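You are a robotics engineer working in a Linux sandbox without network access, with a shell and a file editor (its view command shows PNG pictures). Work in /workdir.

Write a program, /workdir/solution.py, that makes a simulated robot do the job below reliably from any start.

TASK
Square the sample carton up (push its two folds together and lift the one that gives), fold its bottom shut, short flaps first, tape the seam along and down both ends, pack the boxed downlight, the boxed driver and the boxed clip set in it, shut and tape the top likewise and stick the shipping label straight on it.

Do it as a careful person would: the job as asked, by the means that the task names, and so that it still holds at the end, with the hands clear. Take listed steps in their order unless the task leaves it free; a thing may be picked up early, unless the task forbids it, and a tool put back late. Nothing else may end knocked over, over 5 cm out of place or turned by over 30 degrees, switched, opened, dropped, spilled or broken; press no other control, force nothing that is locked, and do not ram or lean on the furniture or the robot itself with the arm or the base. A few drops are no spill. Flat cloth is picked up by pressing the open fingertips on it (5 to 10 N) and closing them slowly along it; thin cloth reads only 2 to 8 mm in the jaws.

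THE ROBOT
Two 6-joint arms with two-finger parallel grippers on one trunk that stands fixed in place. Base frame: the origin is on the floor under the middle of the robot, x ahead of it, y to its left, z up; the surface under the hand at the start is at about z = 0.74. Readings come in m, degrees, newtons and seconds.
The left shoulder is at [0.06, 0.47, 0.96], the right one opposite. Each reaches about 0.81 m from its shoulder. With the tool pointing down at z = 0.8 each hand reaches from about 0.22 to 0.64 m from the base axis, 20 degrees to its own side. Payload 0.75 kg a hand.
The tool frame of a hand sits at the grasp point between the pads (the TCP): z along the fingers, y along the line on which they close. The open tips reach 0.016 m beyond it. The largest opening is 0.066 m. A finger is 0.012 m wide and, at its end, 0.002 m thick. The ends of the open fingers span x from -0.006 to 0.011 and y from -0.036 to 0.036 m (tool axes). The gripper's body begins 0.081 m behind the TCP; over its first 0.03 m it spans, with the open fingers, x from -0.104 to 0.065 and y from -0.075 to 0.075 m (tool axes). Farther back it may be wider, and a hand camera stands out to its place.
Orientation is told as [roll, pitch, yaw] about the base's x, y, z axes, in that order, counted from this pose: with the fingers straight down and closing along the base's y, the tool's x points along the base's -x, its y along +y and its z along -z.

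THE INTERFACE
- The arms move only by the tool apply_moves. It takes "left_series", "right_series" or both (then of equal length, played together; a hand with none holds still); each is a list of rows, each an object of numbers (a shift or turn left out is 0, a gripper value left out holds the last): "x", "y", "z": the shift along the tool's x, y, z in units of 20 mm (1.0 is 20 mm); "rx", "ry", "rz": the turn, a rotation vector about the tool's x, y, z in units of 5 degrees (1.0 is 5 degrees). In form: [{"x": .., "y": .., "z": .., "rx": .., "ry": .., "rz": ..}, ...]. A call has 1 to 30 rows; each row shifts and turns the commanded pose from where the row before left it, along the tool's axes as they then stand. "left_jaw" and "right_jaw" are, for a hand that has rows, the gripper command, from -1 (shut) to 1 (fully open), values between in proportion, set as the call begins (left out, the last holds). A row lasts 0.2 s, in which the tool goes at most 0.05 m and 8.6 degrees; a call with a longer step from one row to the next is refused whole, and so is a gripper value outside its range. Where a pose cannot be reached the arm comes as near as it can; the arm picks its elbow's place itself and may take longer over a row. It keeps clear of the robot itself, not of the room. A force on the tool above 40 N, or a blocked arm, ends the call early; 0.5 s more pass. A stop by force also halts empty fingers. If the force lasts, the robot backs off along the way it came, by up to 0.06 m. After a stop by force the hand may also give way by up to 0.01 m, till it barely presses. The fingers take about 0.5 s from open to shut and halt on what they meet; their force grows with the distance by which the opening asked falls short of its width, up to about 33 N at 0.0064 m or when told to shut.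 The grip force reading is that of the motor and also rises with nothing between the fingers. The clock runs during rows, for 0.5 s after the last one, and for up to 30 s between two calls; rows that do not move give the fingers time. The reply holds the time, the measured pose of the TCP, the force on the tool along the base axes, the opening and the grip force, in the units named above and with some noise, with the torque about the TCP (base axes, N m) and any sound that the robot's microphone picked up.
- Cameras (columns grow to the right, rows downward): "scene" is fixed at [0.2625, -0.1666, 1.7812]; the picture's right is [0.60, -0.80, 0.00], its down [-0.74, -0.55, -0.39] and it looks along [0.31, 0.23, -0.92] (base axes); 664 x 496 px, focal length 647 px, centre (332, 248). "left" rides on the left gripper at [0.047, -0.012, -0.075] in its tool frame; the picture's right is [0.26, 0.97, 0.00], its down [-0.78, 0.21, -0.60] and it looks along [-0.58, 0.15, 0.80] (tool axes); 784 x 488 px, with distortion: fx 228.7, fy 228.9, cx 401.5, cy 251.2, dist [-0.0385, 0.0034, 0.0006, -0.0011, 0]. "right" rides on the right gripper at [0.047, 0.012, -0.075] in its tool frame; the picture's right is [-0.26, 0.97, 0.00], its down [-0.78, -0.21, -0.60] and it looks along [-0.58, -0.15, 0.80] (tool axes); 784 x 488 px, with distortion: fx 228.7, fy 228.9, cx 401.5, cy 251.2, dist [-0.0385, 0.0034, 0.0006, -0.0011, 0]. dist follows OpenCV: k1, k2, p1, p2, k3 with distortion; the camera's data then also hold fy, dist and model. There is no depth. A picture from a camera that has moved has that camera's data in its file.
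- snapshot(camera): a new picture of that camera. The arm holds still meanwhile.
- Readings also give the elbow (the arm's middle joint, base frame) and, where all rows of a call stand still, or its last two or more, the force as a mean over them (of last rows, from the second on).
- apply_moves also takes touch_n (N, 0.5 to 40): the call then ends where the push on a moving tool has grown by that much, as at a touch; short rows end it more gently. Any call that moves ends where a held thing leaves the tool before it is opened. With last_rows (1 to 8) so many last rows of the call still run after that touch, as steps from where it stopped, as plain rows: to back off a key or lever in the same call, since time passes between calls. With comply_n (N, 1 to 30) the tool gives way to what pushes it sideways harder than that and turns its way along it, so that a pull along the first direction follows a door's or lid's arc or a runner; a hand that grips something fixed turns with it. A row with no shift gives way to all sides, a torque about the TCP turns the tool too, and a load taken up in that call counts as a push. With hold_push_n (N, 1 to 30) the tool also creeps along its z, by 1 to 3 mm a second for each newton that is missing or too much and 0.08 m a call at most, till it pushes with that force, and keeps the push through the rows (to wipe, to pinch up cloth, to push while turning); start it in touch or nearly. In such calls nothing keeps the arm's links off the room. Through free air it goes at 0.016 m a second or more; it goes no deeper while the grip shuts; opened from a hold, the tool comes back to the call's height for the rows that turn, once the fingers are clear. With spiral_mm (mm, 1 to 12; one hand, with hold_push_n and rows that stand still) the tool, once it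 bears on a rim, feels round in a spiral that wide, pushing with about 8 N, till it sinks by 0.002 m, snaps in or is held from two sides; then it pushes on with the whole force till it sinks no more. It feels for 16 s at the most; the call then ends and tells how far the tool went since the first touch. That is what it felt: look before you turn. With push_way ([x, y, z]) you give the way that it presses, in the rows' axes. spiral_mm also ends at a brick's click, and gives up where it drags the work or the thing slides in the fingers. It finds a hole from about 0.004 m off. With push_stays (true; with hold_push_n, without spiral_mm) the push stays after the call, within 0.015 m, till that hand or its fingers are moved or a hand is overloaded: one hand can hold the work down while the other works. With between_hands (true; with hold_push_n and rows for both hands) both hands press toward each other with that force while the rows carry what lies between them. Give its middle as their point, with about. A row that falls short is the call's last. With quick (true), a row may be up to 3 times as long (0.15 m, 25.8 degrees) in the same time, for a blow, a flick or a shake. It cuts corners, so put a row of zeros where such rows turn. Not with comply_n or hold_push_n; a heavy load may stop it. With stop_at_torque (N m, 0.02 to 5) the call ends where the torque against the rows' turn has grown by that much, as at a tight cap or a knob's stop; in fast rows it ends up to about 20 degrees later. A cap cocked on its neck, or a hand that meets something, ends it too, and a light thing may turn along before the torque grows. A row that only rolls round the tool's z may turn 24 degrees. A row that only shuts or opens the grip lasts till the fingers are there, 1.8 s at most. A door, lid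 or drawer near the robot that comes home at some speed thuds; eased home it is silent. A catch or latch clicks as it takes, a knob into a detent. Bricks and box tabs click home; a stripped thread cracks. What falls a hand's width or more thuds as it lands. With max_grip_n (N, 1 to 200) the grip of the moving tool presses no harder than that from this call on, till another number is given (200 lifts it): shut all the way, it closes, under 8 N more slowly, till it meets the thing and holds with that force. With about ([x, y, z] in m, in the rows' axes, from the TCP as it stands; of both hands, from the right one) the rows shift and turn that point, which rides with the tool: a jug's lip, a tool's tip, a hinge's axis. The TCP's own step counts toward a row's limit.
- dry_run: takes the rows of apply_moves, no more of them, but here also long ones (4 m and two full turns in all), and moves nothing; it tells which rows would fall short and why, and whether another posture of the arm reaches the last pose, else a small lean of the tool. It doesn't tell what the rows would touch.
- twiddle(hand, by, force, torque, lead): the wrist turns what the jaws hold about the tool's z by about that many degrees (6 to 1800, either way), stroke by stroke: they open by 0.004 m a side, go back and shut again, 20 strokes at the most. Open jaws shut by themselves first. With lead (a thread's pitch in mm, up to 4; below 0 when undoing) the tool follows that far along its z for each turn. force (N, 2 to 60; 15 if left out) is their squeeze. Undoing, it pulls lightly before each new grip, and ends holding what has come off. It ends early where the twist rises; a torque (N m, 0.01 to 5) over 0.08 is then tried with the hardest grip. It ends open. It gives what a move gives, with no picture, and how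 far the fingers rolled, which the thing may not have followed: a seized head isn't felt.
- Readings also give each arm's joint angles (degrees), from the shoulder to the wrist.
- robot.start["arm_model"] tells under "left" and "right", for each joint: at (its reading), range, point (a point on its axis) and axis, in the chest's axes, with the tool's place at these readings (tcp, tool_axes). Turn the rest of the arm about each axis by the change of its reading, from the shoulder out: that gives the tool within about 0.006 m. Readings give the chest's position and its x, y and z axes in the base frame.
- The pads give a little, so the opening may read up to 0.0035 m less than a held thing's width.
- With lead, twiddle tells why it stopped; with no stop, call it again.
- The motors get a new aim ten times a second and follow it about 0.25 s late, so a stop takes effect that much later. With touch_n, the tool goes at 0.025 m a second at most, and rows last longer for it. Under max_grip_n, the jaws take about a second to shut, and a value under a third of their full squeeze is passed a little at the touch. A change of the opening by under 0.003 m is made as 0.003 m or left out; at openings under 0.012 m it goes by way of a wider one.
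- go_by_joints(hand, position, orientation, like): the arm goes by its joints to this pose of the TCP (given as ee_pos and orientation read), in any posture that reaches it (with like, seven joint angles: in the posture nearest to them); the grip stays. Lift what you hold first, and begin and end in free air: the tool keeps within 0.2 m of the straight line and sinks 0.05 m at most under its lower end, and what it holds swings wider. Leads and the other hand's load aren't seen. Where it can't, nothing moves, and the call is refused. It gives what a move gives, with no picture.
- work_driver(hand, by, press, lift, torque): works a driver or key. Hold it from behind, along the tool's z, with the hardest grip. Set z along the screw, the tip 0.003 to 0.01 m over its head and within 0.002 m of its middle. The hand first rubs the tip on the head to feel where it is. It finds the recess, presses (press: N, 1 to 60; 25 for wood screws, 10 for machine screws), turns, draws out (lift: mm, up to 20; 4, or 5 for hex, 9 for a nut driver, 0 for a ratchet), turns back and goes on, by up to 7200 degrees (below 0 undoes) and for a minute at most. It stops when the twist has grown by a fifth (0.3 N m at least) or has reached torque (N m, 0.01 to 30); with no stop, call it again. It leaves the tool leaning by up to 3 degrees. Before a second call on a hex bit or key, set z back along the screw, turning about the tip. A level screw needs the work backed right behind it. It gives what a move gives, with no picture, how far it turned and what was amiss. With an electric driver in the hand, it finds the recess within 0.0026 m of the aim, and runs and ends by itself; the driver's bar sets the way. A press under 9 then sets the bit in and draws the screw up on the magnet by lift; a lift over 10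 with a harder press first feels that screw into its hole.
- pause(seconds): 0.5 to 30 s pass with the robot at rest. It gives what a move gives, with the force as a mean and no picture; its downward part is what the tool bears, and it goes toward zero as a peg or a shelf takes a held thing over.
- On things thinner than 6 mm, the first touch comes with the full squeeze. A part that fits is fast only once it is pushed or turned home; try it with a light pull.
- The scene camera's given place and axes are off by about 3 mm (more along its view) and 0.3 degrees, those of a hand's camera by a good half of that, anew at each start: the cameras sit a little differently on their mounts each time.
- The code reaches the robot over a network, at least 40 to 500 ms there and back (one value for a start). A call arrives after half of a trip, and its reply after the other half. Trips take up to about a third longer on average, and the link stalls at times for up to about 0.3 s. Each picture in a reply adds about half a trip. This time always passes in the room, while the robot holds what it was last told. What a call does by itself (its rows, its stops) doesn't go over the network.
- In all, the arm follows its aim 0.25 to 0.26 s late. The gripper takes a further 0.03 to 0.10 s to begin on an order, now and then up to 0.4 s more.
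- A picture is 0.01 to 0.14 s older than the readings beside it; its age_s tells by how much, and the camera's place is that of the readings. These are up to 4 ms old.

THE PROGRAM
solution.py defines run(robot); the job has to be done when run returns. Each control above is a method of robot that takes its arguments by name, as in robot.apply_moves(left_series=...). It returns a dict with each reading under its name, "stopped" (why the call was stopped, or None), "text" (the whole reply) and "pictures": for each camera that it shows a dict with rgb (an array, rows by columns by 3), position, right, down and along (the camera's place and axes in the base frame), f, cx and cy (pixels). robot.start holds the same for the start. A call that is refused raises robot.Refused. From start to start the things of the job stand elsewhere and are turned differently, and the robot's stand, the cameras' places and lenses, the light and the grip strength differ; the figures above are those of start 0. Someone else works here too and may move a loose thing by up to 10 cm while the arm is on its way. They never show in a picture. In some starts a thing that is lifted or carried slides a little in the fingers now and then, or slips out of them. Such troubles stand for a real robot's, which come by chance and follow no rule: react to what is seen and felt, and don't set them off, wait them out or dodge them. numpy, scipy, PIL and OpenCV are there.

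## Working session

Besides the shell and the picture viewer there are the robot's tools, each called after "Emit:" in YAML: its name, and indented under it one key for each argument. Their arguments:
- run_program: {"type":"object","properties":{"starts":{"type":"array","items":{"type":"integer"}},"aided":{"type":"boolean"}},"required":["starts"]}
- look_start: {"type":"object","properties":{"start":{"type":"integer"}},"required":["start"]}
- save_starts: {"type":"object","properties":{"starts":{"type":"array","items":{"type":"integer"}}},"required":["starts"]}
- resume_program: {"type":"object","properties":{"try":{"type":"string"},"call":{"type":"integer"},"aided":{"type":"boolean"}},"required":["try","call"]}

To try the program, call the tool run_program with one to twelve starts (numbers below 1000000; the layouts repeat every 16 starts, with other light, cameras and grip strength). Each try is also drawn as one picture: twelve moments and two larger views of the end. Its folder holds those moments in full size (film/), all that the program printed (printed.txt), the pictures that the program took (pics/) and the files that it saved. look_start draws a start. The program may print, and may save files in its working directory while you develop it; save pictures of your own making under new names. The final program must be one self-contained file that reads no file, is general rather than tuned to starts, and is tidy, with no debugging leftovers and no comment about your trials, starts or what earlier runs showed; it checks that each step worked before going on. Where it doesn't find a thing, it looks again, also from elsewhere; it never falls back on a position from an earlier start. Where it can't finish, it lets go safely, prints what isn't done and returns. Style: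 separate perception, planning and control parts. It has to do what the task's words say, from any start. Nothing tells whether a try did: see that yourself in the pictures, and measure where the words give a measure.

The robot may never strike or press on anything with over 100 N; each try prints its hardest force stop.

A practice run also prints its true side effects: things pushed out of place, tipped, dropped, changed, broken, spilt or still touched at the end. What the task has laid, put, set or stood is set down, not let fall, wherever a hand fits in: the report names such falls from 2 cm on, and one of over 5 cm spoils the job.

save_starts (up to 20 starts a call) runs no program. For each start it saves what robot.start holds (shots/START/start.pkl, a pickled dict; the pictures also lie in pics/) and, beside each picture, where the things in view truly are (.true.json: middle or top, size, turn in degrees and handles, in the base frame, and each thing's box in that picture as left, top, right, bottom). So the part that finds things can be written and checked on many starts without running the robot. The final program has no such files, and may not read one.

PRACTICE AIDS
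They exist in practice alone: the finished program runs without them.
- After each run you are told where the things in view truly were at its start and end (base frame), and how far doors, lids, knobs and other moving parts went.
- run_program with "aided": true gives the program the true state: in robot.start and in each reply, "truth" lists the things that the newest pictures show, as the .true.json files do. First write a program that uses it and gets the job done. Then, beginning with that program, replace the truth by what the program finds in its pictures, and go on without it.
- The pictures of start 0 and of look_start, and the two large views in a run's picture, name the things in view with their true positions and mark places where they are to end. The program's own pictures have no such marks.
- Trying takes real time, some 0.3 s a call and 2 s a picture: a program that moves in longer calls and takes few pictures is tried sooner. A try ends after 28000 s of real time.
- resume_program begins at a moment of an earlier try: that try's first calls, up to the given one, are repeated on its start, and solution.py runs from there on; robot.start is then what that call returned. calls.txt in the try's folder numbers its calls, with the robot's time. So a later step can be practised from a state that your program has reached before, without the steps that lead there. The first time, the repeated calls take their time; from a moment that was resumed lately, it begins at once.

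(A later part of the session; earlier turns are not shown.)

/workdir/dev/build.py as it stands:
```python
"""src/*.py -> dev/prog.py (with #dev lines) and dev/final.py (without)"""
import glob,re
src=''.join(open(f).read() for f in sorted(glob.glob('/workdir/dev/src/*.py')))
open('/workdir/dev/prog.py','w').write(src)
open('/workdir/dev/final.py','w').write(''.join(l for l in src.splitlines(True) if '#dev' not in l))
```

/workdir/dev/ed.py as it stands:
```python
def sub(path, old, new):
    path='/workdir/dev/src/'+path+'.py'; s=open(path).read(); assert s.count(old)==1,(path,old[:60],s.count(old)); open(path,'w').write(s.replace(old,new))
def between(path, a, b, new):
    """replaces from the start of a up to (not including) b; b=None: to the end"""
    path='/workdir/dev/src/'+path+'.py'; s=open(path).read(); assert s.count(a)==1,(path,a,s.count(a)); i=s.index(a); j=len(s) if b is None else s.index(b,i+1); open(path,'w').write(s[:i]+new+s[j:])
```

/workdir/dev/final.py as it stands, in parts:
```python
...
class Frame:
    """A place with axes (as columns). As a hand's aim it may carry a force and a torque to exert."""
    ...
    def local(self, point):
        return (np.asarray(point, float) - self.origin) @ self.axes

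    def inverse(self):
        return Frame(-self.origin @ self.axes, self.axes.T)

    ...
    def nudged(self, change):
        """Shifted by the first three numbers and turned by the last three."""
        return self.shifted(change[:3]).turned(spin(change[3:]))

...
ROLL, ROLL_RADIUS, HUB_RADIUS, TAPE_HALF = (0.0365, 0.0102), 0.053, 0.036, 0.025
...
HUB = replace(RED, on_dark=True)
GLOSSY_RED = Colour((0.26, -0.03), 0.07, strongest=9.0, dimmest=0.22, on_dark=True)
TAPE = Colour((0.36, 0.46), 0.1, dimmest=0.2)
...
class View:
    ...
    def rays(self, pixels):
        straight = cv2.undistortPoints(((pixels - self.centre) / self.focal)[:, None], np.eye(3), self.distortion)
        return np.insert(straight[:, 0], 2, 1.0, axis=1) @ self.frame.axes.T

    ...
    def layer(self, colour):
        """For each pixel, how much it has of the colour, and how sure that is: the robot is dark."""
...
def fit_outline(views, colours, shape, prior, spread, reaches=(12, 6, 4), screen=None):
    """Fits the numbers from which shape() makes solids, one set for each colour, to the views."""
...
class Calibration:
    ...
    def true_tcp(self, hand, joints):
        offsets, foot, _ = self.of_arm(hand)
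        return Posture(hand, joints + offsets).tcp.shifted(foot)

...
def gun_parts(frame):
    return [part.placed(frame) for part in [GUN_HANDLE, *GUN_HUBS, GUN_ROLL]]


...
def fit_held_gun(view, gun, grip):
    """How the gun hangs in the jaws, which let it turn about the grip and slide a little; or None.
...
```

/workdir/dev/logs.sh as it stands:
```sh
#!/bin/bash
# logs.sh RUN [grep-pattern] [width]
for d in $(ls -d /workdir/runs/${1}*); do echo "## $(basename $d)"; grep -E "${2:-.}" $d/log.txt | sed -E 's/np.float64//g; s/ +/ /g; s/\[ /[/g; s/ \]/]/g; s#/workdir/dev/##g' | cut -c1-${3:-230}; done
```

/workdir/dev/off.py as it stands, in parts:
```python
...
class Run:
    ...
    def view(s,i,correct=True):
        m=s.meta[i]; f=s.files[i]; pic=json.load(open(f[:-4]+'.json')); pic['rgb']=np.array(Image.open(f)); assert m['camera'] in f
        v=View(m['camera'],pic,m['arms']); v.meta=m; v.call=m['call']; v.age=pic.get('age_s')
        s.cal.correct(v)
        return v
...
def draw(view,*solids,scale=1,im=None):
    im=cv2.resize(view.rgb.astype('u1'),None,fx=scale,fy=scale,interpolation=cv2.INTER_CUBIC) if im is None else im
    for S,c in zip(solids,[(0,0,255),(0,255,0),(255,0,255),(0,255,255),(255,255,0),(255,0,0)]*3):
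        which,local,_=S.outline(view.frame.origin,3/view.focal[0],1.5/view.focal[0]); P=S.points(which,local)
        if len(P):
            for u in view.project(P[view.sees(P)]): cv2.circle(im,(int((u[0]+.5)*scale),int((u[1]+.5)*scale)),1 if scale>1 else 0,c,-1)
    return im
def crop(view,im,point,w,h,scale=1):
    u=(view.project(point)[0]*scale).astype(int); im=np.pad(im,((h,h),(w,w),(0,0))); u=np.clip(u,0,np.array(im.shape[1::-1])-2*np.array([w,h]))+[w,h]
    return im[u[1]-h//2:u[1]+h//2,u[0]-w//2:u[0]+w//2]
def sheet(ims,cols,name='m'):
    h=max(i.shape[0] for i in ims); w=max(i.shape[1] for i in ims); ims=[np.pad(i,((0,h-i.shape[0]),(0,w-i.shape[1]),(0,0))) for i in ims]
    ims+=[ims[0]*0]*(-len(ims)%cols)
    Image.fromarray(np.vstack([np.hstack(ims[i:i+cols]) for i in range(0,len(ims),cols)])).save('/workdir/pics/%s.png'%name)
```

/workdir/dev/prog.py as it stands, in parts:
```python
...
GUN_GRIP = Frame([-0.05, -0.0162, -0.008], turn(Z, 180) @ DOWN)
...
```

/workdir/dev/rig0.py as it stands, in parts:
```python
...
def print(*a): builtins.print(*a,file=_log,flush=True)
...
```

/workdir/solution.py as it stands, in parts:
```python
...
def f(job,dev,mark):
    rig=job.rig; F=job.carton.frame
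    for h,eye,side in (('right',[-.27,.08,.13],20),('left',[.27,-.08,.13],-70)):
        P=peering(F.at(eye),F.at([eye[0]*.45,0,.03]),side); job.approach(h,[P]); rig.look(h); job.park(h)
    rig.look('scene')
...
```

Emit:
resume_program:
  try: "064_start11"
  call: 237
  aided: true

```text
start 11: the program ran to its end; ended at 699 s after 106 calls; force stops 0; side effects: order back bottom is still touched; order gun is still touched; picture: runs/067_start11/film.png
truly, at the start (base frame, m): sample carton middle [0.378, 0.009, 0.742], turned -102.0 degrees; boxed downlight middle [0.495, 0.324, 0.761], turned -60.0 degrees; sample carton inside top [0.334, 0.018, 0.828], turned -102.0 degrees; boxed driver middle [0.305, 0.422, 0.756], turned 6.0 degrees; boxed clip set middle [0.321, 0.292, 0.755], turned -37.0 degrees; shipping label middle [0.66, -0.255, 0.815], turned -91.0 degrees; sample carton back wall middle [0.343, -0.158, 0.752], turned to 178.0 degrees (shut 90.0, open 0.0); sample carton back bottom flap middle [0.251, -0.138, 0.752], turned to 0.0 degrees (shut 90.0, open 0.0); sample carton left wall middle [0.385, 0.043, 0.749], turned to 2.0 degrees (shut 90.0, open 0.0); sample carton back top flap middle [0.434, -0.177, 0.752], turned to 0.0 degrees (shut 90.0, open 0.0); sample carton front bottom flap middle [0.286, 0.028, 0.742], turned to 0.0 degrees (shut 90.0, open 0.0); sample carton left bottom flap middle [0.297, 0.062, 0.749], turned to 0.0 degrees (shut 90.0, open 0.0); sample carton front top flap middle [0.469, -0.011, 0.742], turned to 0.0 degrees (shut 90.0, open 0.0); sample carton left top flap middle [0.473, 0.024, 0.749], turned to 0.0 degrees (shut 90.0, open 0.0); leaflet middle [0.727, 0.136, 0.873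], turned -86.0 degrees; red tape gun middle [0.428, -0.428, 0.769], turned -16.0 degrees
truly, at the end (base frame, m): sample carton middle [0.344, -0.119, 0.876], turned -28.0 degrees; boxed downlight middle [0.495, 0.324, 0.761], turned -60.0 degrees; sample carton inside top [0.384, -0.042, 0.921], turned -28.0 degrees; boxed driver middle [0.305, 0.422, 0.756], turned 6.0 degrees; boxed clip set middle [0.318, 0.339, 0.755], turned 0.0 degrees; shipping label middle [0.66, -0.255, 0.815], turned -91.0 degrees; sample carton back bottom flap middle [0.409, -0.006, 0.927], turned to 90.4 degrees (shut 90.0, open 0.0); sample carton back wall middle [0.429, 0.032, 0.876], turned to 91.6 degrees (shut 90.0, open 0.0); red tape gun middle [0.171, 0.07, 0.981], turned -28.0 degrees; sample carton left bottom flap middle [0.316, -0.008, 0.92], turned to 93.5 degrees (shut 90.0, open 0.0); sample carton front bottom flap middle [0.364, -0.081, 0.927], turned to 90.3 degrees (shut 90.0, open 0.0); sample carton left wall middle [0.279, 0.014, 0.876], turned to 88.4 degrees (shut 90.0, open 0.0); sample carton right bottom flap middle [0.456, -0.079, 0.92], turned to 94.1 degrees (shut 90.0, open 0.0); sample carton back top flap middle [0.43, 0.034, 0.783], turned to -2.1 degrees (shut 90.0, open 0.0); sample carton right wall middle [0.494, -0.1, 0.876], turned to 88.4 degrees (shut 90.0, open 0.0); sample carton left top flap middle [0.279, 0.014, 0.786], turned to -0.0 degrees (shut 90.0, open 0.0)
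truly, parts that move: sample carton back wall turns from 90 (shut) to 0 (open) degrees: 178 at the start, 91.6 to 178 on the way, 91.6 at the end; sample carton back bottom flap turns from 90 (shut) to 0 (open) degrees: 0 at the start, 0 to 90.4 on the way, 90.4 at the end; sample carton left wall turns from 90 (shut) to 0 (open) degrees: 2 at the start, 2 to 88.4 on the way, 88.4 at the end; sample carton back top flap turns from 90 (shut) to 0 (open) degrees: 0 at the start, -2.2 to 0 on the way, -2.1 at the end; sample carton front bottom flap turns from 90 (shut) to 0 (open) degrees: 0 at the start, 0 to 90.4 on the way, 90.3 at the end; sample carton left bottom flap turns from 90 (shut) to 0 (open) degrees: 0 at the start, 0 to 93.6 on the way, 93.5 at the end; sample carton front top flap turns from 90 (shut) to 0 (open) degrees: 0 at the start, 0 to 1.3 on the way, 1.3 at the end; sample carton left top flap turns from 90 (shut) to 0 (open) degrees: 0 at the start, 0 to 0 on the way, -0 at the end
```

```bash
cd /workdir; cat > dev/glog.sh <<'EOF'
#!/bin/bash
/workdir/dev/logs.sh $1 "${2:-.}" 260 | sed -E 's/ turn \[[^]]*\]//; s/ q \[-?[0-9]+ -?[0-9]+ -?[0-9]+ / q[/; s/ F \[[^]]*\]//; s/ 876\]| 794\]/]/'
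EOF
chmod +x dev/glog.sh; dev/glog.sh 067
```

```text
## 067_start11
237/554 RESUMED 0.15
242/562 T est [433. -426. 769.] -16 red tape gun [428 -428 769] yaw -16.0 tilt 0
251/581 in hand [0.1 0.8 -1.4 -6.5 0.9 -0.5] 108 204
254/587 in hand [1.3 0.3 -1.9 -6.1 0.7 -0.3] 153 192
259/593 G ready true [-136 -1 -48] est [-141 -1 -50] aim [-140 0 -50] tw -0.04 op 22.0 box [389 -41] 152 q[-61 -40 74]
262/596 G pry 0 true [-134 -11 -54] est [-129 -2 -48] aim [-134 0 -50] tw -0.54 op 22.1 box [389 -41] 152 q[-60 -41 73]
265/599 G pry 3 true [-135 -13 -54] est [-121 -1 -44] aim [-126 0 -45] tw -0.51 op 22.9 box [389 -41] 152 q[-61 -40 76]
268/602 G pry 6 true [-135 -13 -53] est [-113 -2 -36] aim [-117 0 -39] tw -0.62 op 23.6 box [389 -41] 152 q[-62 -40 80]
271/605 G pry 9 true [-135 -14 -54] est [-108 -1 -31] aim [-109 0 -32] tw -0.73 op 24.1 box [388 -41] 152 q[-63 -40 83]
272/606 HEARD rip
274/607 G pry 12 true [-135 -13 -53] est [-101 0 -23] aim [-102 0 -26] tw -0.69 op 25.2 box [388 -41] 152 q[-64 -40 87]
275/612 HEARD rip
277/613 G up true [-135 -13 -7] est [-93 1 32] aim [-92 0 34] tw -0.78 op 26.3 box [387 -42] 152 q[-73 -37 103]
280/616 in hand [7.5 -0. -1.4 -0.4 9. 5.4] 130 185
281/616 G eased true [-135 -33 -2] est [-139 -29 -3] aim [-139 -29 -4] tw -0.04 op 22.9 box [387 -42] 152 q[-70 -37 89]
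286/623 G at edge true [-127 -9 14] est [-137 -1 11] aim [-137 0 11] tw -0.07 op 22.3 box [387 -42] 152 q[-92 -45 111]
287/626 HEARD rip
289/627 G edge true [-94 -7 10] est [-122 0 4] aim [-124 0 11] tw 0.49 op 22.0 box [387 -42] 152 q[-88 -33 90]
292/633 HEARD rip, rip
294/635 G third true [-21 -3 9] est [-48 -1 6] aim [-40 0 6] tw 0.25 op 22.0 box [387 -42] 152 q[-73 -21 71]
298/644 C left off est [394 -37] yaw 152.1 th 91 up [90 90 90 90] | true [387 -42 876] yaw 152.1 top [0 0 -100] bb=90 fb=90 lb=94 rb=94 th=88
301/650 HEARD rip, rip
303/652 G two thirds true [61 -3 9] est [35 -3 8] aim [40 0 6] tw 0.12 op 22.0 box [386 -43] 152 q[-35 -9 31]
304/655 HEARD rip, rip
305/657 HEARD rip
306/657 G top true [102 0 8] est [102 -5 8] aim [109 0 6] tw -0.64 op 22.9 box [386 -43] 152 q[60 -20 -76]
310/663 G far edge true [116 -1 9] est [116 -5 7] aim [134 0 -2] tw -0.14 op 23.0 box [386 -43] 152 q[65 -42 -102]
313/666 in hand [6.5 -0.1 -1. 2.4 10. -4.] 113 196
319/674 G ready true [139 -2 -15] est [140 -1 -13] aim [141 0 -12] tw 0.39 op 22.5 box [386 -43] 152 q[68 -40 -112]
322/676 G pry 0 true [135 -2 -22] est [126 -1 -10] aim [134 0 -12] tw 0.67 op 23.4 box [386 -43] 152 q[67 -40 -112]
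325/679 G pry 3 true [135 1 -21] est [118 -1 1] aim [127 0 -5] tw 0.53 op 24.3 box [386 -43] 152 q[66 -41 -115]
328/682 G pry 6 true [136 -1 -18] est [116 -1 8] aim [121 0 3] tw 0.77 op 24.7 box [386 -43] 152 q[66 -41 -117]
331/685 G pry 9 true [136 0 -16] est [111 -1 16] aim [114 0 11] tw 0.81 op 25.4 box [386 -43] 152 q[66 -42 -119]
334/688 G pry 12 true [136 0 -15] est [109 -1 23] aim [109 0 20] tw 1.01 op 26.1 box [386 -43] 152 q[65 -43 -121]
335/689 HEARD rip
337/691 G pry 15 true [135 1 -14] est [105 0 32] aim [103 0 28] tw 1.04 op 27.2 box [386 -43] 152 q[65 -43 -124]
338/694 HEARD rip, rip
340/695 G down true [134 -2 -51] est [106 -1 -4] aim [100 0 -9] tw 1.10 op 27.4 box [386 -43] 152 q[59 -47 -117]
343/699 EXC File "harness.py", line 85, in run
 step(); index+=1
 ~~~~^^
 File "prog.py", line 2039, in tape_seam
 self.see_held_gun()
 ~~~~~~~~~~~~~~~~~^^
 File "prog.py", line 1724, in see_held_gun
 raise Trouble("the tape gun is not to be seen in the hand")
prog.Trouble: the tape gun is not to be seen in the hand
343/699 END real 112 s
```

```bash
cd /workdir; cat > /tmp/v.py <<'EOF'
from off import *
class D: pass
prog.DEV=D(); ims=[]
for run,idx in (('067',(-1,)),('066',(-2,-7,)),):
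  r=Run(run); R=[i for i,m in enumerate(r.meta) if m['camera']=='right']
  for i in idx:
    v=r.view(R[i])
    G=r.cal.true_tcp('right',v.arms['right'][0])@GUN_GRIP.inverse()
    t0=time.time(); g=fit_held_gun(v,G,GUN_GRIP.origin); f=prog.DEV.fit
    print(run,v.call,np.array(prog.DEV.guesses)*[1e3,1e3,1e3,1,1,1,1],f.expected)
    g=G@Frame(GUN_GRIP.origin)@Frame().nudged(f.numbers)@Frame(-GUN_GRIP.origin)
    ims+=[draw(v,*gun_parts(g))[:,:560]]
sheet(ims,3)
EOF
./py /tmp/v.py
```

```text
Traceback (most recent call last):
  File "/tmp/v.py", line 9, in <module>
    t0=time.time(); g=fit_held_gun(v,G,GUN_GRIP.origin); f=prog.DEV.fit
                                                           ^^^^^^^^^^^^
AttributeError: 'D' object has no attribute 'fit'
```

View /workdir/pics/m.png

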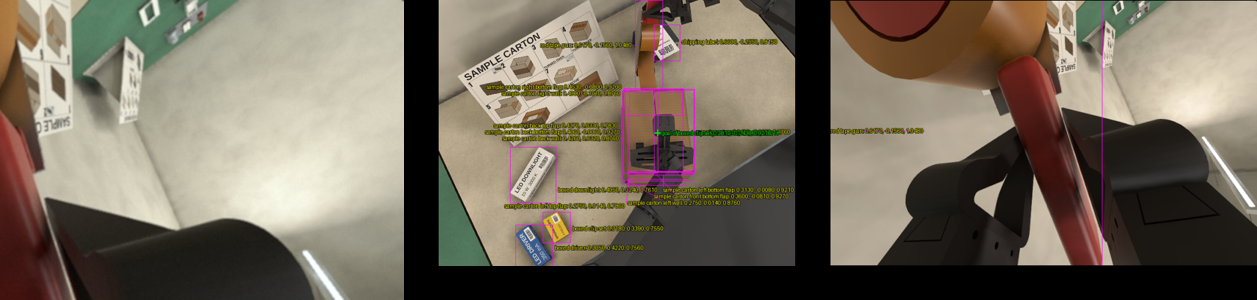

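```bash
cd /workdir; python3 - <<'EOF'
from PIL import Image
import glob
F=sorted(glob.glob('/workdir/runs/067_start11/pics/*right.png'))[-3:]
S=sorted(glob.glob('/workdir/runs/067_start11/pics/*scene.png'))[-1]
m=Image.new('RGB',(1560,330))
for k,f in enumerate(F[1:]): m.paste(Image.open(f).resize((530,330)),(530*k,0))
m.paste(Image.open(S).crop((250,140,600,496)).resize((325,330)),(1060,0)); m.crop((0,0,1390,330)).save('/workdir/pics/m.png')
EOF
```

```text
(no output)
```

View /workdir/pics/m.png

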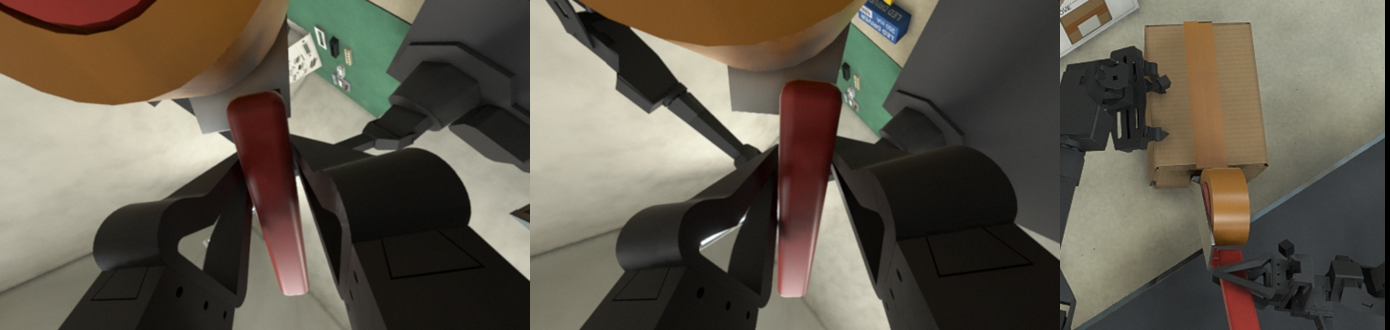

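```bash
cd /workdir; cat > /tmp/e.py <<'EOF'
from ed import *
between('30_perception','def fit_held_gun',None,'''def fit_held_gun(view, gun, grip):
    """How the gun hangs in the jaws, which let it turn about the grip and slide a little; or None.

    The rim of the hub, right before the hand's camera, gives the first guess where it is in view.
    """
    def frame(numbers):
        return gun @ Frame(grip) @ Frame().nudged(numbers) @ Frame(-grip)

    def rim_misses(numbers):
        eye, ways = frame(numbers).local(view.frame.origin), view.rays(rim) @ frame(numbers).axes
        spots = eye + ways * (math.copysign(TAPE_HALF, eye[2]) - eye[2]) / ways[:, 2:]
        return np.r_[(np.hypot(*(spots[:, :2] - ROLL).T) - HUB_RADIUS) / 0.001, numbers / spread]

    def refined(guess):
        return fit_outline([view], [GLOSSY_RED, HUB, HUB, TAPE], lambda numbers: gun_parts(frame(numbers)),
                           guess, spread, (30, 30, 16, 8, 7))

    view.clear[:] = 1
    spread = np.array([0.005, 0.001, 0.004, 4, 6, 5])
    blobs = cv2.findContours((view.layer(HUB)[0] > 0.5).astype(np.uint8), cv2.RETR_EXTERNAL, cv2.CHAIN_APPROX_NONE)[0]
    rim = max((blob[:, 0] for blob in blobs if blob[:, 0, 1].min() < 3), key=len, default=np.zeros((0, 2)))
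    rim = rim[rim.min(1) > 3][::6]
    fits = [refined(np.zeros(6))]
    if len(rim) > 15:
        fits.append(refined(least_squares(rim_misses, np.zeros(6), x_scale=spread, loss="soft_l1").x))
    if max(fit.share for fit in fits) < 0.65:
        fits += [refined([out, 0, 0, 0, droop, pry])
                 for out, droop, pry in itertools.product((0.0, 0.012), (0, 10), (-16, -8, 0, 8, 16))]
    fit = max(fits, key=lambda fit: fit.merit)
    DEV.fit, DEV.guesses = fit, [np.r_[f.numbers, f.matched] for f in sorted(fits, key=lambda f: -f.merit)[:3]]  #dev
    return frame(fit.numbers) if fit.share > 0.45 else None
''')
EOF
./py /tmp/e.py; python3 dev/build.py; ./py /tmp/v.py
```

```text
067 343 [[ 15.5  -2.4   3.9   3.2  -0.  -20.1 116. ]
 [  9.1  -0.    1.4   6.4   0.  -20.6  88. ]
 [  9.   -0.1   1.2   6.3   0.2 -20.6  88. ]] 220
066 336 [[ 12.3   0.1  -1.7  -3.4  26.    9.4 113. ]
 [ 11.3   0.1  -2.4  -4.2  23.9   8.3 102. ]
 [ 11.3   0.1  -2.4  -4.3  23.8   8.3 102. ]] 191
066 316 [[  8.7   0.8  -2.4  -3.6  15.5  10.9 111. ]
 [  8.5   0.6  -2.5  -4.   15.1  10.8 111. ]
 [  8.7   0.8  -2.4  -3.6  15.6  11.  111. ]] 193
```

View /workdir/pics/m.png

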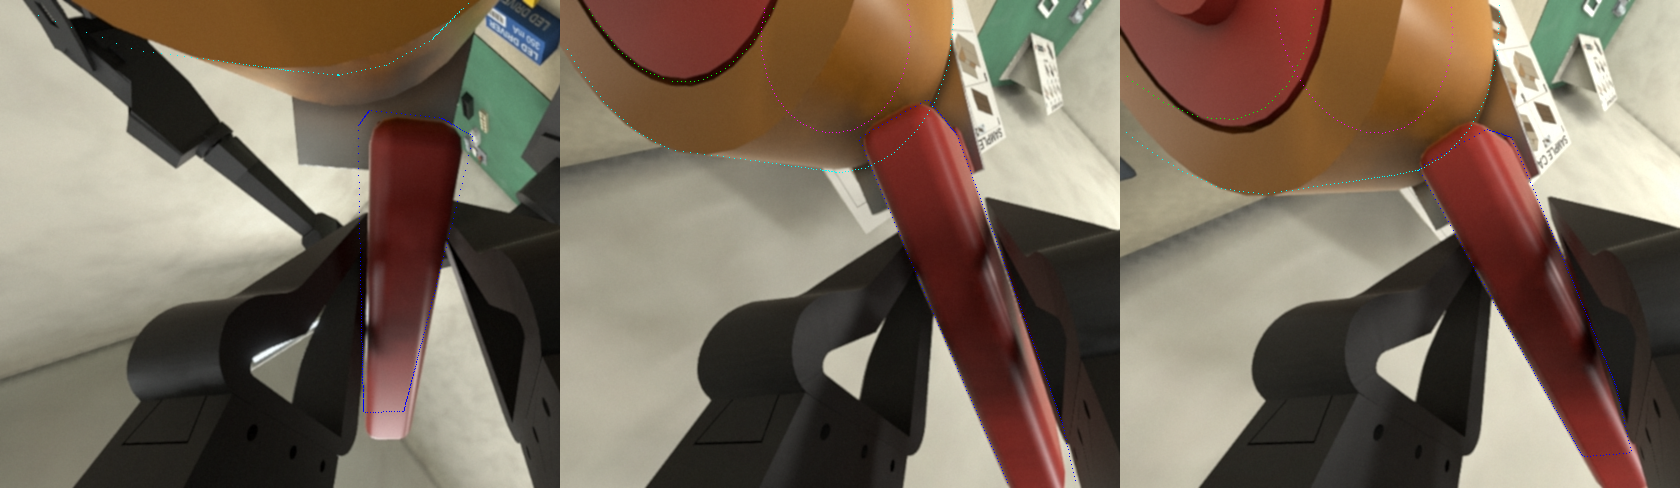

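```bash
cd /workdir && wc -l dev/src/*.py && cat dev/src/60_job.py
```

```text
  213 dev/src/10_geometry.py
  199 dev/src/20_shapes.py
  509 dev/src/30_perception.py
   53 dev/src/40_planning.py
  176 dev/src/42_plan_room.py
  128 dev/src/44_plan_carton.py
   57 dev/src/46_plan_flaps.py
   68 dev/src/47_plan_tape.py
  214 dev/src/50_control.py
  439 dev/src/60_job.py
 2056 total


# ======================================================================================
# The job
# ======================================================================================

def columns(pairs):
    """Pairs of frames as the paths of the two hands."""
    return dict(zip(HANDS, map(list, zip(*pairs))))


def placed(frame, pairs):
    return columns([(frame @ left, frame @ right) for left, right in pairs])


class Job:
    """The steps of the job, and what is known of the things."""

    def __init__(self, robot):
        self.rig = Rig(robot)
        self.left, self.right = self.rig.left, self.rig.right
        self.carton = self.scene = self.work = None

    def steps(self):
        return [self.learn_arms, self.make_room, self.square_up, self.stand_up, self.shut_bottom, self.tape_seam]

    # ---- getting about

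    def park(self, *hands):
        """Takes the hands up and out to their own sides."""
        for hand in hands:
            arm = self.rig.arms[hand]
            home = self.rig.calibration.true_tcp(hand, PARKED) @ arm.tool
            raised = arm.aim.pushing().shifted(Z * max(0.0, 1.06 - arm.aim.origin[2]))
            aside = raised.shifted((home.origin - raised.origin) * [0.5, 0.7, 0])
            paths = ([raised, home], [home]) if arm.planned[4] > 0 else ([raised, aside], [aside], [raised])
            for path in paths:
                if arm.can_follow(path):
                    self.rig.move(**{hand: path}, speed=0.24)
                    break
            self.rig.swing(hand, PARKED)

    def approach(self, hand, path, opening=None):
        """Takes a hand to the first frame of a path, high in free air, in a posture that suits all of it."""
        arm, jaws = self.rig.arms[hand], None if opening is None else {hand: opening}
        top = max(arm.aim.origin[2], path[0].origin[2])
        way = [frame.pushing().shifted(Z * (top - frame.origin[2])) for frame in (arm.aim, path[0])]
        if not arm.can_follow(way + path):
            self.park(hand)
            way = [path[0]]
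            if not arm.can_follow(path):
                self.rig.swing(hand, arm.posture_for(path))
        self.rig.move(**{hand: way + path[:1]}, speed=0.24, jaws=jaws)

    # ---- looking

    def see_flat_carton(self):
        place = find_flat_carton([self.rig.look("scene")], np.r_[self.carton.frame.origin[:2], self.carton.frame.yaw])
        if place is None:
            raise Trouble("the flat carton is not to be seen")
        self.carton = flat_carton(*place)
        DEV.carton(self, "flat")  #dev
        return place

    def see_carton(self, make, guesses, spread, cameras=("scene",)):
        """Looks for the carton near where it may be, and takes the best fit as its state."""
        views = [self.rig.look(camera) for camera in cameras]
        fit = max((fit_carton(views, make, numbers, spread, make(*numbers).frame.origin[2], self.scene.obstacles())
                   for numbers in guesses), key=lambda fit: fit.merit)
        self.carton = make(*fit.numbers)
        DEV.carton(self, "seen %d/%d doubt %s" % (fit.matched, fit.expected, fit.doubt[:4] * [1000, 1000, 1, 1]))  #dev

    def see_lying_carton(self, corners):
        ground = self.carton.ground
        self.see_carton(lying_carton, [[*ground.origin[:2], ground.yaw + 90, corner] for corner in corners], [12])

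    def see_upright_carton(self, expected, cameras=("scene",), flaps=8.0):
        def make(x, y, yaw, corner, *upper):
            return upright_carton(x, y, yaw, corner, upper, expected.lower[0] > 45)

        numbers = [*expected.frame.origin[:2], expected.frame.yaw % 360, expected.corner, *expected.upper]
        self.see_carton(make, [numbers], [3] + [flaps] * 4, cameras)

    def see_box(self, name, cameras=("scene", "left")):
        known = self.scene.boxes[name]
        box = find_box([self.rig.look(camera) for camera in cameras], name,
                       np.r_[known.frame.origin[:2], known.frame.yaw], known.floor)
        if box is None:
            raise Trouble(f"the {name} is not to be seen")
        box.frame = box.frame.turned(turn(Z, 180 * (box.frame.axes[:, 0] @ known.frame.axes[:, 0] < 0)))
        self.scene.boxes[name] = box
        DEV.things("est %s %.0f" % ((box.frame.origin * 1000).round(), box.frame.yaw), name)  #dev
        return box

    def see_gun(self):
        known = self.scene.gun
        gun = find_gun([self.rig.look("scene"), self.rig.look("right")], np.r_[known.origin[:2], known.yaw])
        if gun is None:
            raise Trouble("the tape gun is not to be seen")
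        DEV.things("est %s %.0f" % ((gun.origin * 1000).round(), gun.yaw), "gun")  #dev
        self.scene.gun = gun
        return gun

    def see_held_gun(self):
        """Looks how the gun hangs in the hand, and makes its roller the tool."""
        arm = self.right
        view = self.rig.look("right")
        gun = fit_held_gun(view, arm.pose @ Frame(-ROLLER), GUN_GRIP.origin)
        if gun is None:
            raise Trouble("the tape gun is not to be seen in the hand")
        arm.tool = arm.tcp.inverse() @ gun @ Frame(ROLLER)
        DEV.log("   in hand", Frame().offset_to(GUN_GRIP @ arm.tool @ Frame(GUN_GRIP.origin - ROLLER).shifted(0) ) * [1e3, 1e3, 1e3, 1, 1, 1] - np.r_[GUN_GRIP.origin * 1e3, 0, 0, 0], DEV.fit.matched, DEV.fit.expected)  #dev

    # ---- the steps

    def learn_arms(self):
        """Finds out where the hands truly are from many views of the flat carton, and finds the things."""
        rig = self.rig
        for hand in HANDS:
            rig.swing(hand, PARKED)
        views = [rig.look("scene")]
        place = find_flat_carton(views)
        for hand in HANDS:
            for pose in calibration_tour(hand, np.r_[place[:2], TABLE]):
                if rig.arms[hand].can_follow([pose]):
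                    rig.move(**{hand: [pose]}, speed=0.24, jaws={hand: WIDEST})
                    views.append(rig.look(hand))
            self.park(hand)
        place, shares = calibrate(rig.calibration, views, place)
        DEV.log("cal", place * [1000, 1000, 1], "%.2f" % min(shares), *[rig.calibration.of_arm(h)[0] for h in HANDS])  #dev
        self.carton = flat_carton(*place)
        DEV.carton(self, "flat")  #dev
        self.scene = Scene(*find_table(views), find_label(views), find_gun(views),
                           {name: find_box(views, name) for name in BOX_SIZES})
        DEV.log("table", self.scene.front, self.scene.left, self.scene.leaflet.origin * 1000)  #dev

    def make_room(self):
        """Sets the boxes aside and slides the flat carton to where both arms can open it."""
        self.work = choose_work_place(self.scene)
        start, goal = np.r_[self.carton.frame.origin[:2], self.carton.frame.yaw], choose_flat_place(self.scene, self.work)
        zone = work_zone(self.scene, [start, (start + goal) / 2, goal])
        astray = [name for name, box in self.scene.boxes.items()
                  if zone.distance(box.solids().skin()).min() < 0 or not is_handy(box, self.scene.obstacles(but=name))]
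        while astray:
            moved = next((name for name in astray if self.set_aside(name, zone)), None)
            if moved:
                astray.remove(moved)
            elif not any(self.hand_over(name) or self.draw_in(name) for name in astray):
                raise Trouble(f"the {astray[0]} cannot be set aside")
        self.park("left")
        start = self.see_flat_carton()
        if norm((start - goal) / [0.012, 0.015, 5]) > 1:
            self.slide_flat_carton(start, goal)

    def set_aside(self, name, zone):
        """Sets a box outside the zone with the left hand, if that can be done."""
        obstacles = self.scene.obstacles(but=name)
        plan = plan_transfer("left", self.scene.boxes[name], storage_places(self.scene, name, zone), obstacles)
        if plan:
            self.transfer("left", name, *plan)
        return plan is not None

    def hand_over(self, name):
        """Has the right hand lay a box on the flat carton for the left one, if that can be done."""
        box, (x, y, _) = self.scene.boxes[name], self.carton.ground.at([-0.02, 0.0, 0.0])
        spots = [lying_box(box.size, x, y, box.frame.yaw + turned, TABLE + 0.011) for turned in (0, 30, -30, 60, -60)]
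        plan = plan_transfer("right", box, spots, self.scene.obstacles(but=name)) if box.floor < TABLE + 0.005 else None
        if plan:
            self.park("left")
            self.transfer("right", name, *plan)
            self.park("right")
        return plan is not None

    def draw_in(self, name):
        """Draws a far box nearer with a fingertip on its top, if that can be done."""
        box = self.scene.boxes[name]
        plan = plan_drawing_in(box, self.scene.obstacles(but=name))
        if plan:
            tips, pull = plan
            self.approach("left", [hover_over(tips).pushing(), tips], WIDEST)
            self.rig.move(left=[tips.shifted(0.008 * Z).pushing()], settle=True)
            tips = tips.shifted(-Z * self.rig.press(-Z, left=tips)["left"])
            DEV.hands(self, "on " + name)  #dev
            self.rig.move(left=[tips.shifted(pull)], speed=0.03)
            DEV.hands(self, "drawn")  #dev
            self.rig.move(left=[hover_over(tips.shifted(pull)).pushing()])
            self.scene.boxes[name] = Box(box.frame.shifted(pull), box.size)
            if norm(self.see_box(name).frame.origin - box.frame.origin) < 0.01:
                raise Trouble(f"the {name} does not come nearer")
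        return plan is not None

    def transfer(self, hand, name, grip, spot):
        """Carries a box to a spot and sets it down."""
        self.pick_box(hand, name, grip)
        tips = spot.frame @ aligned(grip)
        self.rig.move(**{hand: [hover_over(tips), tips.shifted(0.012 * Z)]}, settle=True)
        self.rig.move(**{hand: [tips.shifted(0.001 * Z)]}, speed=0.04)
        self.rig.grip(hand, WIDEST)
        self.scene.boxes[name] = spot
        self.rig.move(**{hand: [hover_over(tips)]})
        self.see_box(name, ("scene", hand))

    def pick_box(self, hand, name, grip):
        rig = self.rig
        tips = self.scene.boxes[name].frame @ grip
        self.approach(hand, [hover_over(tips), tips], WIDEST)
        box = self.see_box(name, ("scene", hand))
        tips = box.frame @ grip
        rig.move(**{hand: [hover_over(tips), tips.shifted(-0.035 * tips.axes[:, 2])]}, settle=True)
        rig.move(**{hand: [tips]}, speed=0.06, settle=True)
        DEV.hands(self, "at " + name)  #dev
        rig.grip(hand, 0.0)
        rig.move(**{hand: [hover_over(tips)]})
        DEV.hands(self, "has " + name)  #dev
        if abs(rig.arms[hand].opening - box.size[1]) > 0.006:
            raise Trouble(f"the {name} is not in the hand")

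    def slide_flat_carton(self, start, goal):
        """Presses on the flat carton near its folds and slides it."""
        def pressing(place, up, force):
            frame = standing(*place[:2], TABLE + 0.012 + up, place[2] - 90)
            return [frame @ Frame(spot, turn(X, lean) @ DOWN, -force * Z)
                    for spot, lean in (([-0.045, 0.175, 0], -6), ([0.0, -0.11, 0], 0))]

        course = [pressing(place, 0, 8) for place in [start] + plan_slide(self.scene, start, goal)]
        above = [pressing(start, 0.08, 0), pressing(start, 0.01, 0)]
        for hand, path in columns(above + course).items():
            self.approach(hand, path, 0.0)
        self.rig.move(**columns(above[1:]), settle=True)
        lower = self.rig.press(-Z, **dict(zip(HANDS, course[0])))
        DEV.hands(self, "press %s" % lower)  #dev
        self.rig.move(**{hand: [tips.shifted(-lower[hand] * Z) for tips in path]
                         for hand, path in columns(course[1:]).items()}, speed=0.04)
        DEV.hands(self, "slid")  #dev
        self.rig.move(**columns([pressing(goal, 0.005, 0), pressing(goal, 0.08, 0)]), speed=0.06)
        self.park(*HANDS)
        self.carton = flat_carton(*goal)
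        self.see_flat_carton()

    def square_up(self):
        """Opens the flat carton, and bends it past square for a while so that it springs back to square."""
        for _ in range(5):
            if self.carton.corner > 82:
                return
            if self.carton.corner < 16:
                self.lift_fold()
            else:
                self.overbend()
            self.park(*HANDS)
            self.see_lying_carton((5, 30, 60, 90))
        raise Trouble("the carton does not stay square")

    def lift_fold(self):
        """Pushes the two folds together, lifts the one that gives, and lets it down to where it then rests."""
        rig = self.rig
        near, lift, lower = (placed(self.carton.ground, part) for part in plan_opening())
        for hand in HANDS:
            self.approach(hand, near[hand] + lift[hand], 0.0)
        rig.move(**{hand: near[hand][1:2] for hand in HANDS}, settle=True)
        rig.move(**{hand: near[hand][2:] for hand in HANDS}, speed=0.04, settle=True)
        rig.move(**lift, speed=0.025)
        DEV.peek(self, "arc")  #dev
        rig.wait(15)
        rig.move(**lower, speed=0.06)

    def overbend(self):
        rig, ground = self.rig, self.carton.ground
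        near, lift = (placed(ground, part) for part in plan_straddling(self.carton.corner))
        for hand, opening in zip(HANDS, (0.0, STRADDLE - 0.004)):
            self.approach(hand, near[hand] + lift[hand], opening)
        rig.move(**near, settle=True)
        rig.move(**lift, speed=0.035)
        DEV.peek(self, "square")  #dev
        ground = ground.shifted(ground.axes[:, 1] * ground.local(self.left.pose.origin - self.left.aim.origin + ground.origin)[1])
        tips = ground @ astride_fold(88, 0, (3.5, -14))
        ground = ground.shifted(-Z * (rig.press(-Z, right=tips)["right"] + 0.001))
        DEV.peek(self, "pressed")  #dev
        rig.move(left=[ground @ at_fold(0.2, 0.04, -43), ground @ at_fold(0.3, 0.28, -30)])
        DEV.peek(self, "free")  #dev
        there, back = ([ground @ frame for frame in part] for part in plan_overbend())
        rig.move(right=there, speed=0.03, jaws={"right": STRADDLE})
        DEV.peek(self, "over")  #dev
        rig.wait(45)
        rig.move(right=back, speed=0.06, jaws={"right": STRADDLE + 0.004})

    def tumble(self, plan):
        rig, paths = self.rig, {hand: plan.paths(hand) for hand in HANDS}
        for hand, opening in zip(HANDS, (WIDEST, 0.0)):
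            self.approach(hand, sum(paths[hand], []), opening)
        for stage, speed in enumerate((0.15, 0.02, 0.06, 0.06)):
            rig.move(**{hand: paths[hand][stage] for hand in HANDS}, speed=speed, settle=stage == 0)
            DEV.peek(self, "tumble %d" % stage)  #dev
        self.park(*HANDS)

    def stand_up(self):
        """Stands the carton on its top flaps."""
        self.tumble(plan_standing_up(self.carton, self.work))
        self.see_upright_carton(upright_carton(*self.work, 90))

    def shut_bottom(self):
        self.fold_short_flaps(156)
        self.see_upright_carton(replace(self.carton, upper=np.array([99.0, 99, 0, 0])))
        self.drag_carton(self.work, SEAM)
        self.fold_long_flaps()

    def fold_short_flaps(self, most):
        """Folds the short flaps well past shut and keeps them so for a while, that they stay down."""
        rig = self.rig
        near, fold, away = ({hand: [self.carton.frame @ tips for tips in plan_short_flap(hand, most)[k]]
                             for hand in HANDS} for k in range(3))
        for hand in HANDS:
            self.approach(hand, near[hand] + fold[hand], 0.0)
        rig.move(**near, settle=True)
        rig.move(**fold, speed=0.04)
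        DEV.peek(self, "shorts")  #dev
        rig.wait(50)
        rig.move(**away, speed=0.08)
        self.park(*HANDS)

    def drag_carton(self, place, yaw):
        """Pinches a long flap and draws the upright carton over the table."""
        rig, start = self.rig, self.carton.frame
        goal = standing(*place, start.origin[2], yaw)
        course = [start.blend(goal, share) @ flap_pinch() for share in np.linspace(0, 1, 9)]
        self.approach("right", [start @ flap_pinch(0.08)] + course, 0.04)
        rig.move(right=course[:1], speed=0.08, settle=True)
        rig.grip("right", 0.0)
        rig.move(right=course, speed=0.04)
        DEV.peek(self, "dragged")  #dev
        rig.grip("right", 0.04)
        rig.move(right=[goal @ flap_pinch(0.08)])
        self.park("right")
        self.see_upright_carton(replace(self.carton, frame=goal))

    def fold_long_flaps(self):
        """Folds both long flaps shut, and leaves the left hand holding them."""
        rig, frame = self.rig, self.carton.frame
        near, fold = ({hand: [frame @ tips for tips in plan_long_flap(hand)[k]] for hand in HANDS} for k in range(2))
        for hand, opening in zip(HANDS, (WIDEST, 0.0)):
            self.approach(hand, near[hand] + fold[hand], opening)
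        rig.move(**near, settle=True)
        for a, b in ((0, 3), (3, 5), (5, 7), (7, 9), (9, 10)):
            rig.move(**{hand: fold[hand][a:b] for hand in HANDS}, speed=0.03)
            DEV.peek(self, "longs")  #dev
        rig.press(-Z, left=frame @ holding_seam(13))
        rig.move(right=[self.right.aim.pushing().shifted(frame.axes @ [-0.03, 0.09, 0.09])])
        self.park("right")
        self.see_upright_carton(replace(self.carton, upper=np.full(4, 90.0)), flaps=2.0)
        DEV.hands(self, "held")  #dev

    def take_gun(self):
        rig, arm, gun = self.rig, self.right, self.scene.gun
        rig.swing("right", arm.posture_for([gun @ gun_grip(up) for up in (0.13, 0.0)], flipped=True))
        rig.grip("right", WIDEST)
        gun = self.see_gun()
        rig.move(right=[gun @ gun_grip(up) for up in (0.13, 0.06)], settle=True)
        rig.move(right=[gun @ gun_grip()], speed=0.06, settle=True)
        rig.grip("right", 0.0)
        held = FINGERTIP @ gun_grip().inverse()
        arm.tool, arm.weight, arm.weight_centre = held @ Frame(ROLLER), GUN_WEIGHT, held.at(GUN_BALANCE)
        rig.move(right=plan_gun_lift(gun), speed=0.1)
        self.see_held_gun()

    def put_gun_back(self):
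        rig, arm, gun = self.rig, self.right, self.scene.gun
        path = plan_gun_lift(gun)[::-1]
        rig.move(right=path[:1])
        self.see_held_gun()
        DEV.gun(self, "back")  #dev
        rig.move(right=path[1:2], settle=True)
        rig.move(right=path[2:], speed=0.06)
        DEV.gun(self, "down")  #dev
        arm.tool, arm.weight = FINGERTIP, 0.0
        rig.grip("right", WIDEST)
        rig.move(right=[arm.aim.shifted(0.13 * Z).turned(turn(gun.axes[:, 0], 6))])
        DEV.peek(self, "laid", "gun", hands=False)  #dev

    def lean_on_wall(self, end, z):
        """Presses the roller on an end wall ever harder till the tape takes; gives the pry that this needs."""
        rig, frame = self.rig, self.carton.frame
        rig.move(right=[frame @ on_wall(end, z, gap=0.006)], speed=0.05, settle=True)
        DEV.gun(self, "ready")  #dev
        for pry in range(0, 25, 3):
            rig.heard.clear()
            rig.move(right=[frame @ on_wall(end, z, pry, 4.5)], speed=0.03)
            DEV.gun(self, "pry %d" % pry)  #dev
            if any("rip" in sound for sound in rig.heard):
                break
        return pry

    def tape_seam(self):
        rig, arm, frame = self.rig, self.right, self.carton.frame
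        self.take_gun()
        rig.move(right=[frame @ on_wall(-1, z, gap=gap) for z, gap in ((0.03, 0.04), (-TAPE_TAIL, 0.015))])
        self.see_held_gun()
        pry = self.lean_on_wall(-1, -TAPE_TAIL)
        rig.move(right=[frame @ on_wall(-1, z, pry + more, 4.5) for z, more in ((-TAPE_TAIL, 1), (0.0, 4))], speed=0.02)
        DEV.gun(self, "up")  #dev
        rig.move(right=[frame @ on_wall(-1, 0.004, pry / 3)], speed=0.05)
        self.see_held_gun()
        DEV.gun(self, "eased")  #dev
        rig.move(right=[frame @ on_edge(-1, 50, 110, gap=0.006)], speed=0.05, settle=True)
        DEV.gun(self, "at edge")  #dev
        rig.move(right=[frame @ on_edge(-1, angle, slope, force) for angle, slope, force in ((50, 110, 5), (25, 105, 8), (0, 90, 9))], speed=0.03)
        DEV.gun(self, "edge")  #dev
        frame = frame.shifted(-Z * rig.press(-Z, right=frame @ on_top(-END + 0.012, 85, 9))["right"])
        rig.move(right=[frame @ on_top(-0.04, 85, 9)], speed=0.03)
        DEV.gun(self, "third")  #dev
        rig.move(left=[frame @ holding_seam(0).shifted([0.01, 0, 0.02]), frame @ holding_aside(up=0.02)], settle=True)
        DEV.peek(self, "left off", hands=False)  #dev
        rig.press(-Z, left=frame @ holding_aside(8))
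        rig.move(right=[frame @ on_top(0.04, 80, 9)], speed=0.03)
        DEV.gun(self, "two thirds")  #dev
        rig.move(right=[frame @ on_top(END - 0.015, 62, 9)], speed=0.03)
        DEV.gun(self, "top")  #dev
        rig.move(left=[self.left.aim.pushing(-18 * Z)], speed=0.03)
        rig.move(right=[frame @ on_edge(1, angle, slope, force) for angle, slope, force in ((0, 60, 8), (25, 50, 8), (50, 35, 7), (70, 35, 4))], speed=0.03)
        DEV.gun(self, "far edge")  #dev
        rig.move(right=[frame @ on_edge(1, 70, 35, gap=0.006)], speed=0.05)
        self.see_held_gun()
        pry = self.lean_on_wall(1, -0.012)
        rig.move(right=[frame @ on_wall(1, z, pry + more, 4.5) for z, more in ((-0.012, 1), (-TAPE_TAIL, 2))], speed=0.02)
        DEV.gun(self, "down")  #dev
        rig.move(right=[frame @ on_wall(1, -TAPE_TAIL, gap=0.015)], speed=0.05)
        self.see_held_gun()
        away = [frame @ roller for roller in plan_leaving_seam()]
        rig.move(right=away[:1], speed=0.08)
        DEV.gun(self, "away")  #dev
        rig.move(left=[frame @ holding_aside(up=up) for up in (0.0, 0.06)])
        self.park("left")
        rig.move(right=away[1:])
        self.put_gun_back()
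        self.park("right")


def run(robot):
    job = Job(robot)
    for step in job.steps():
        step()
```

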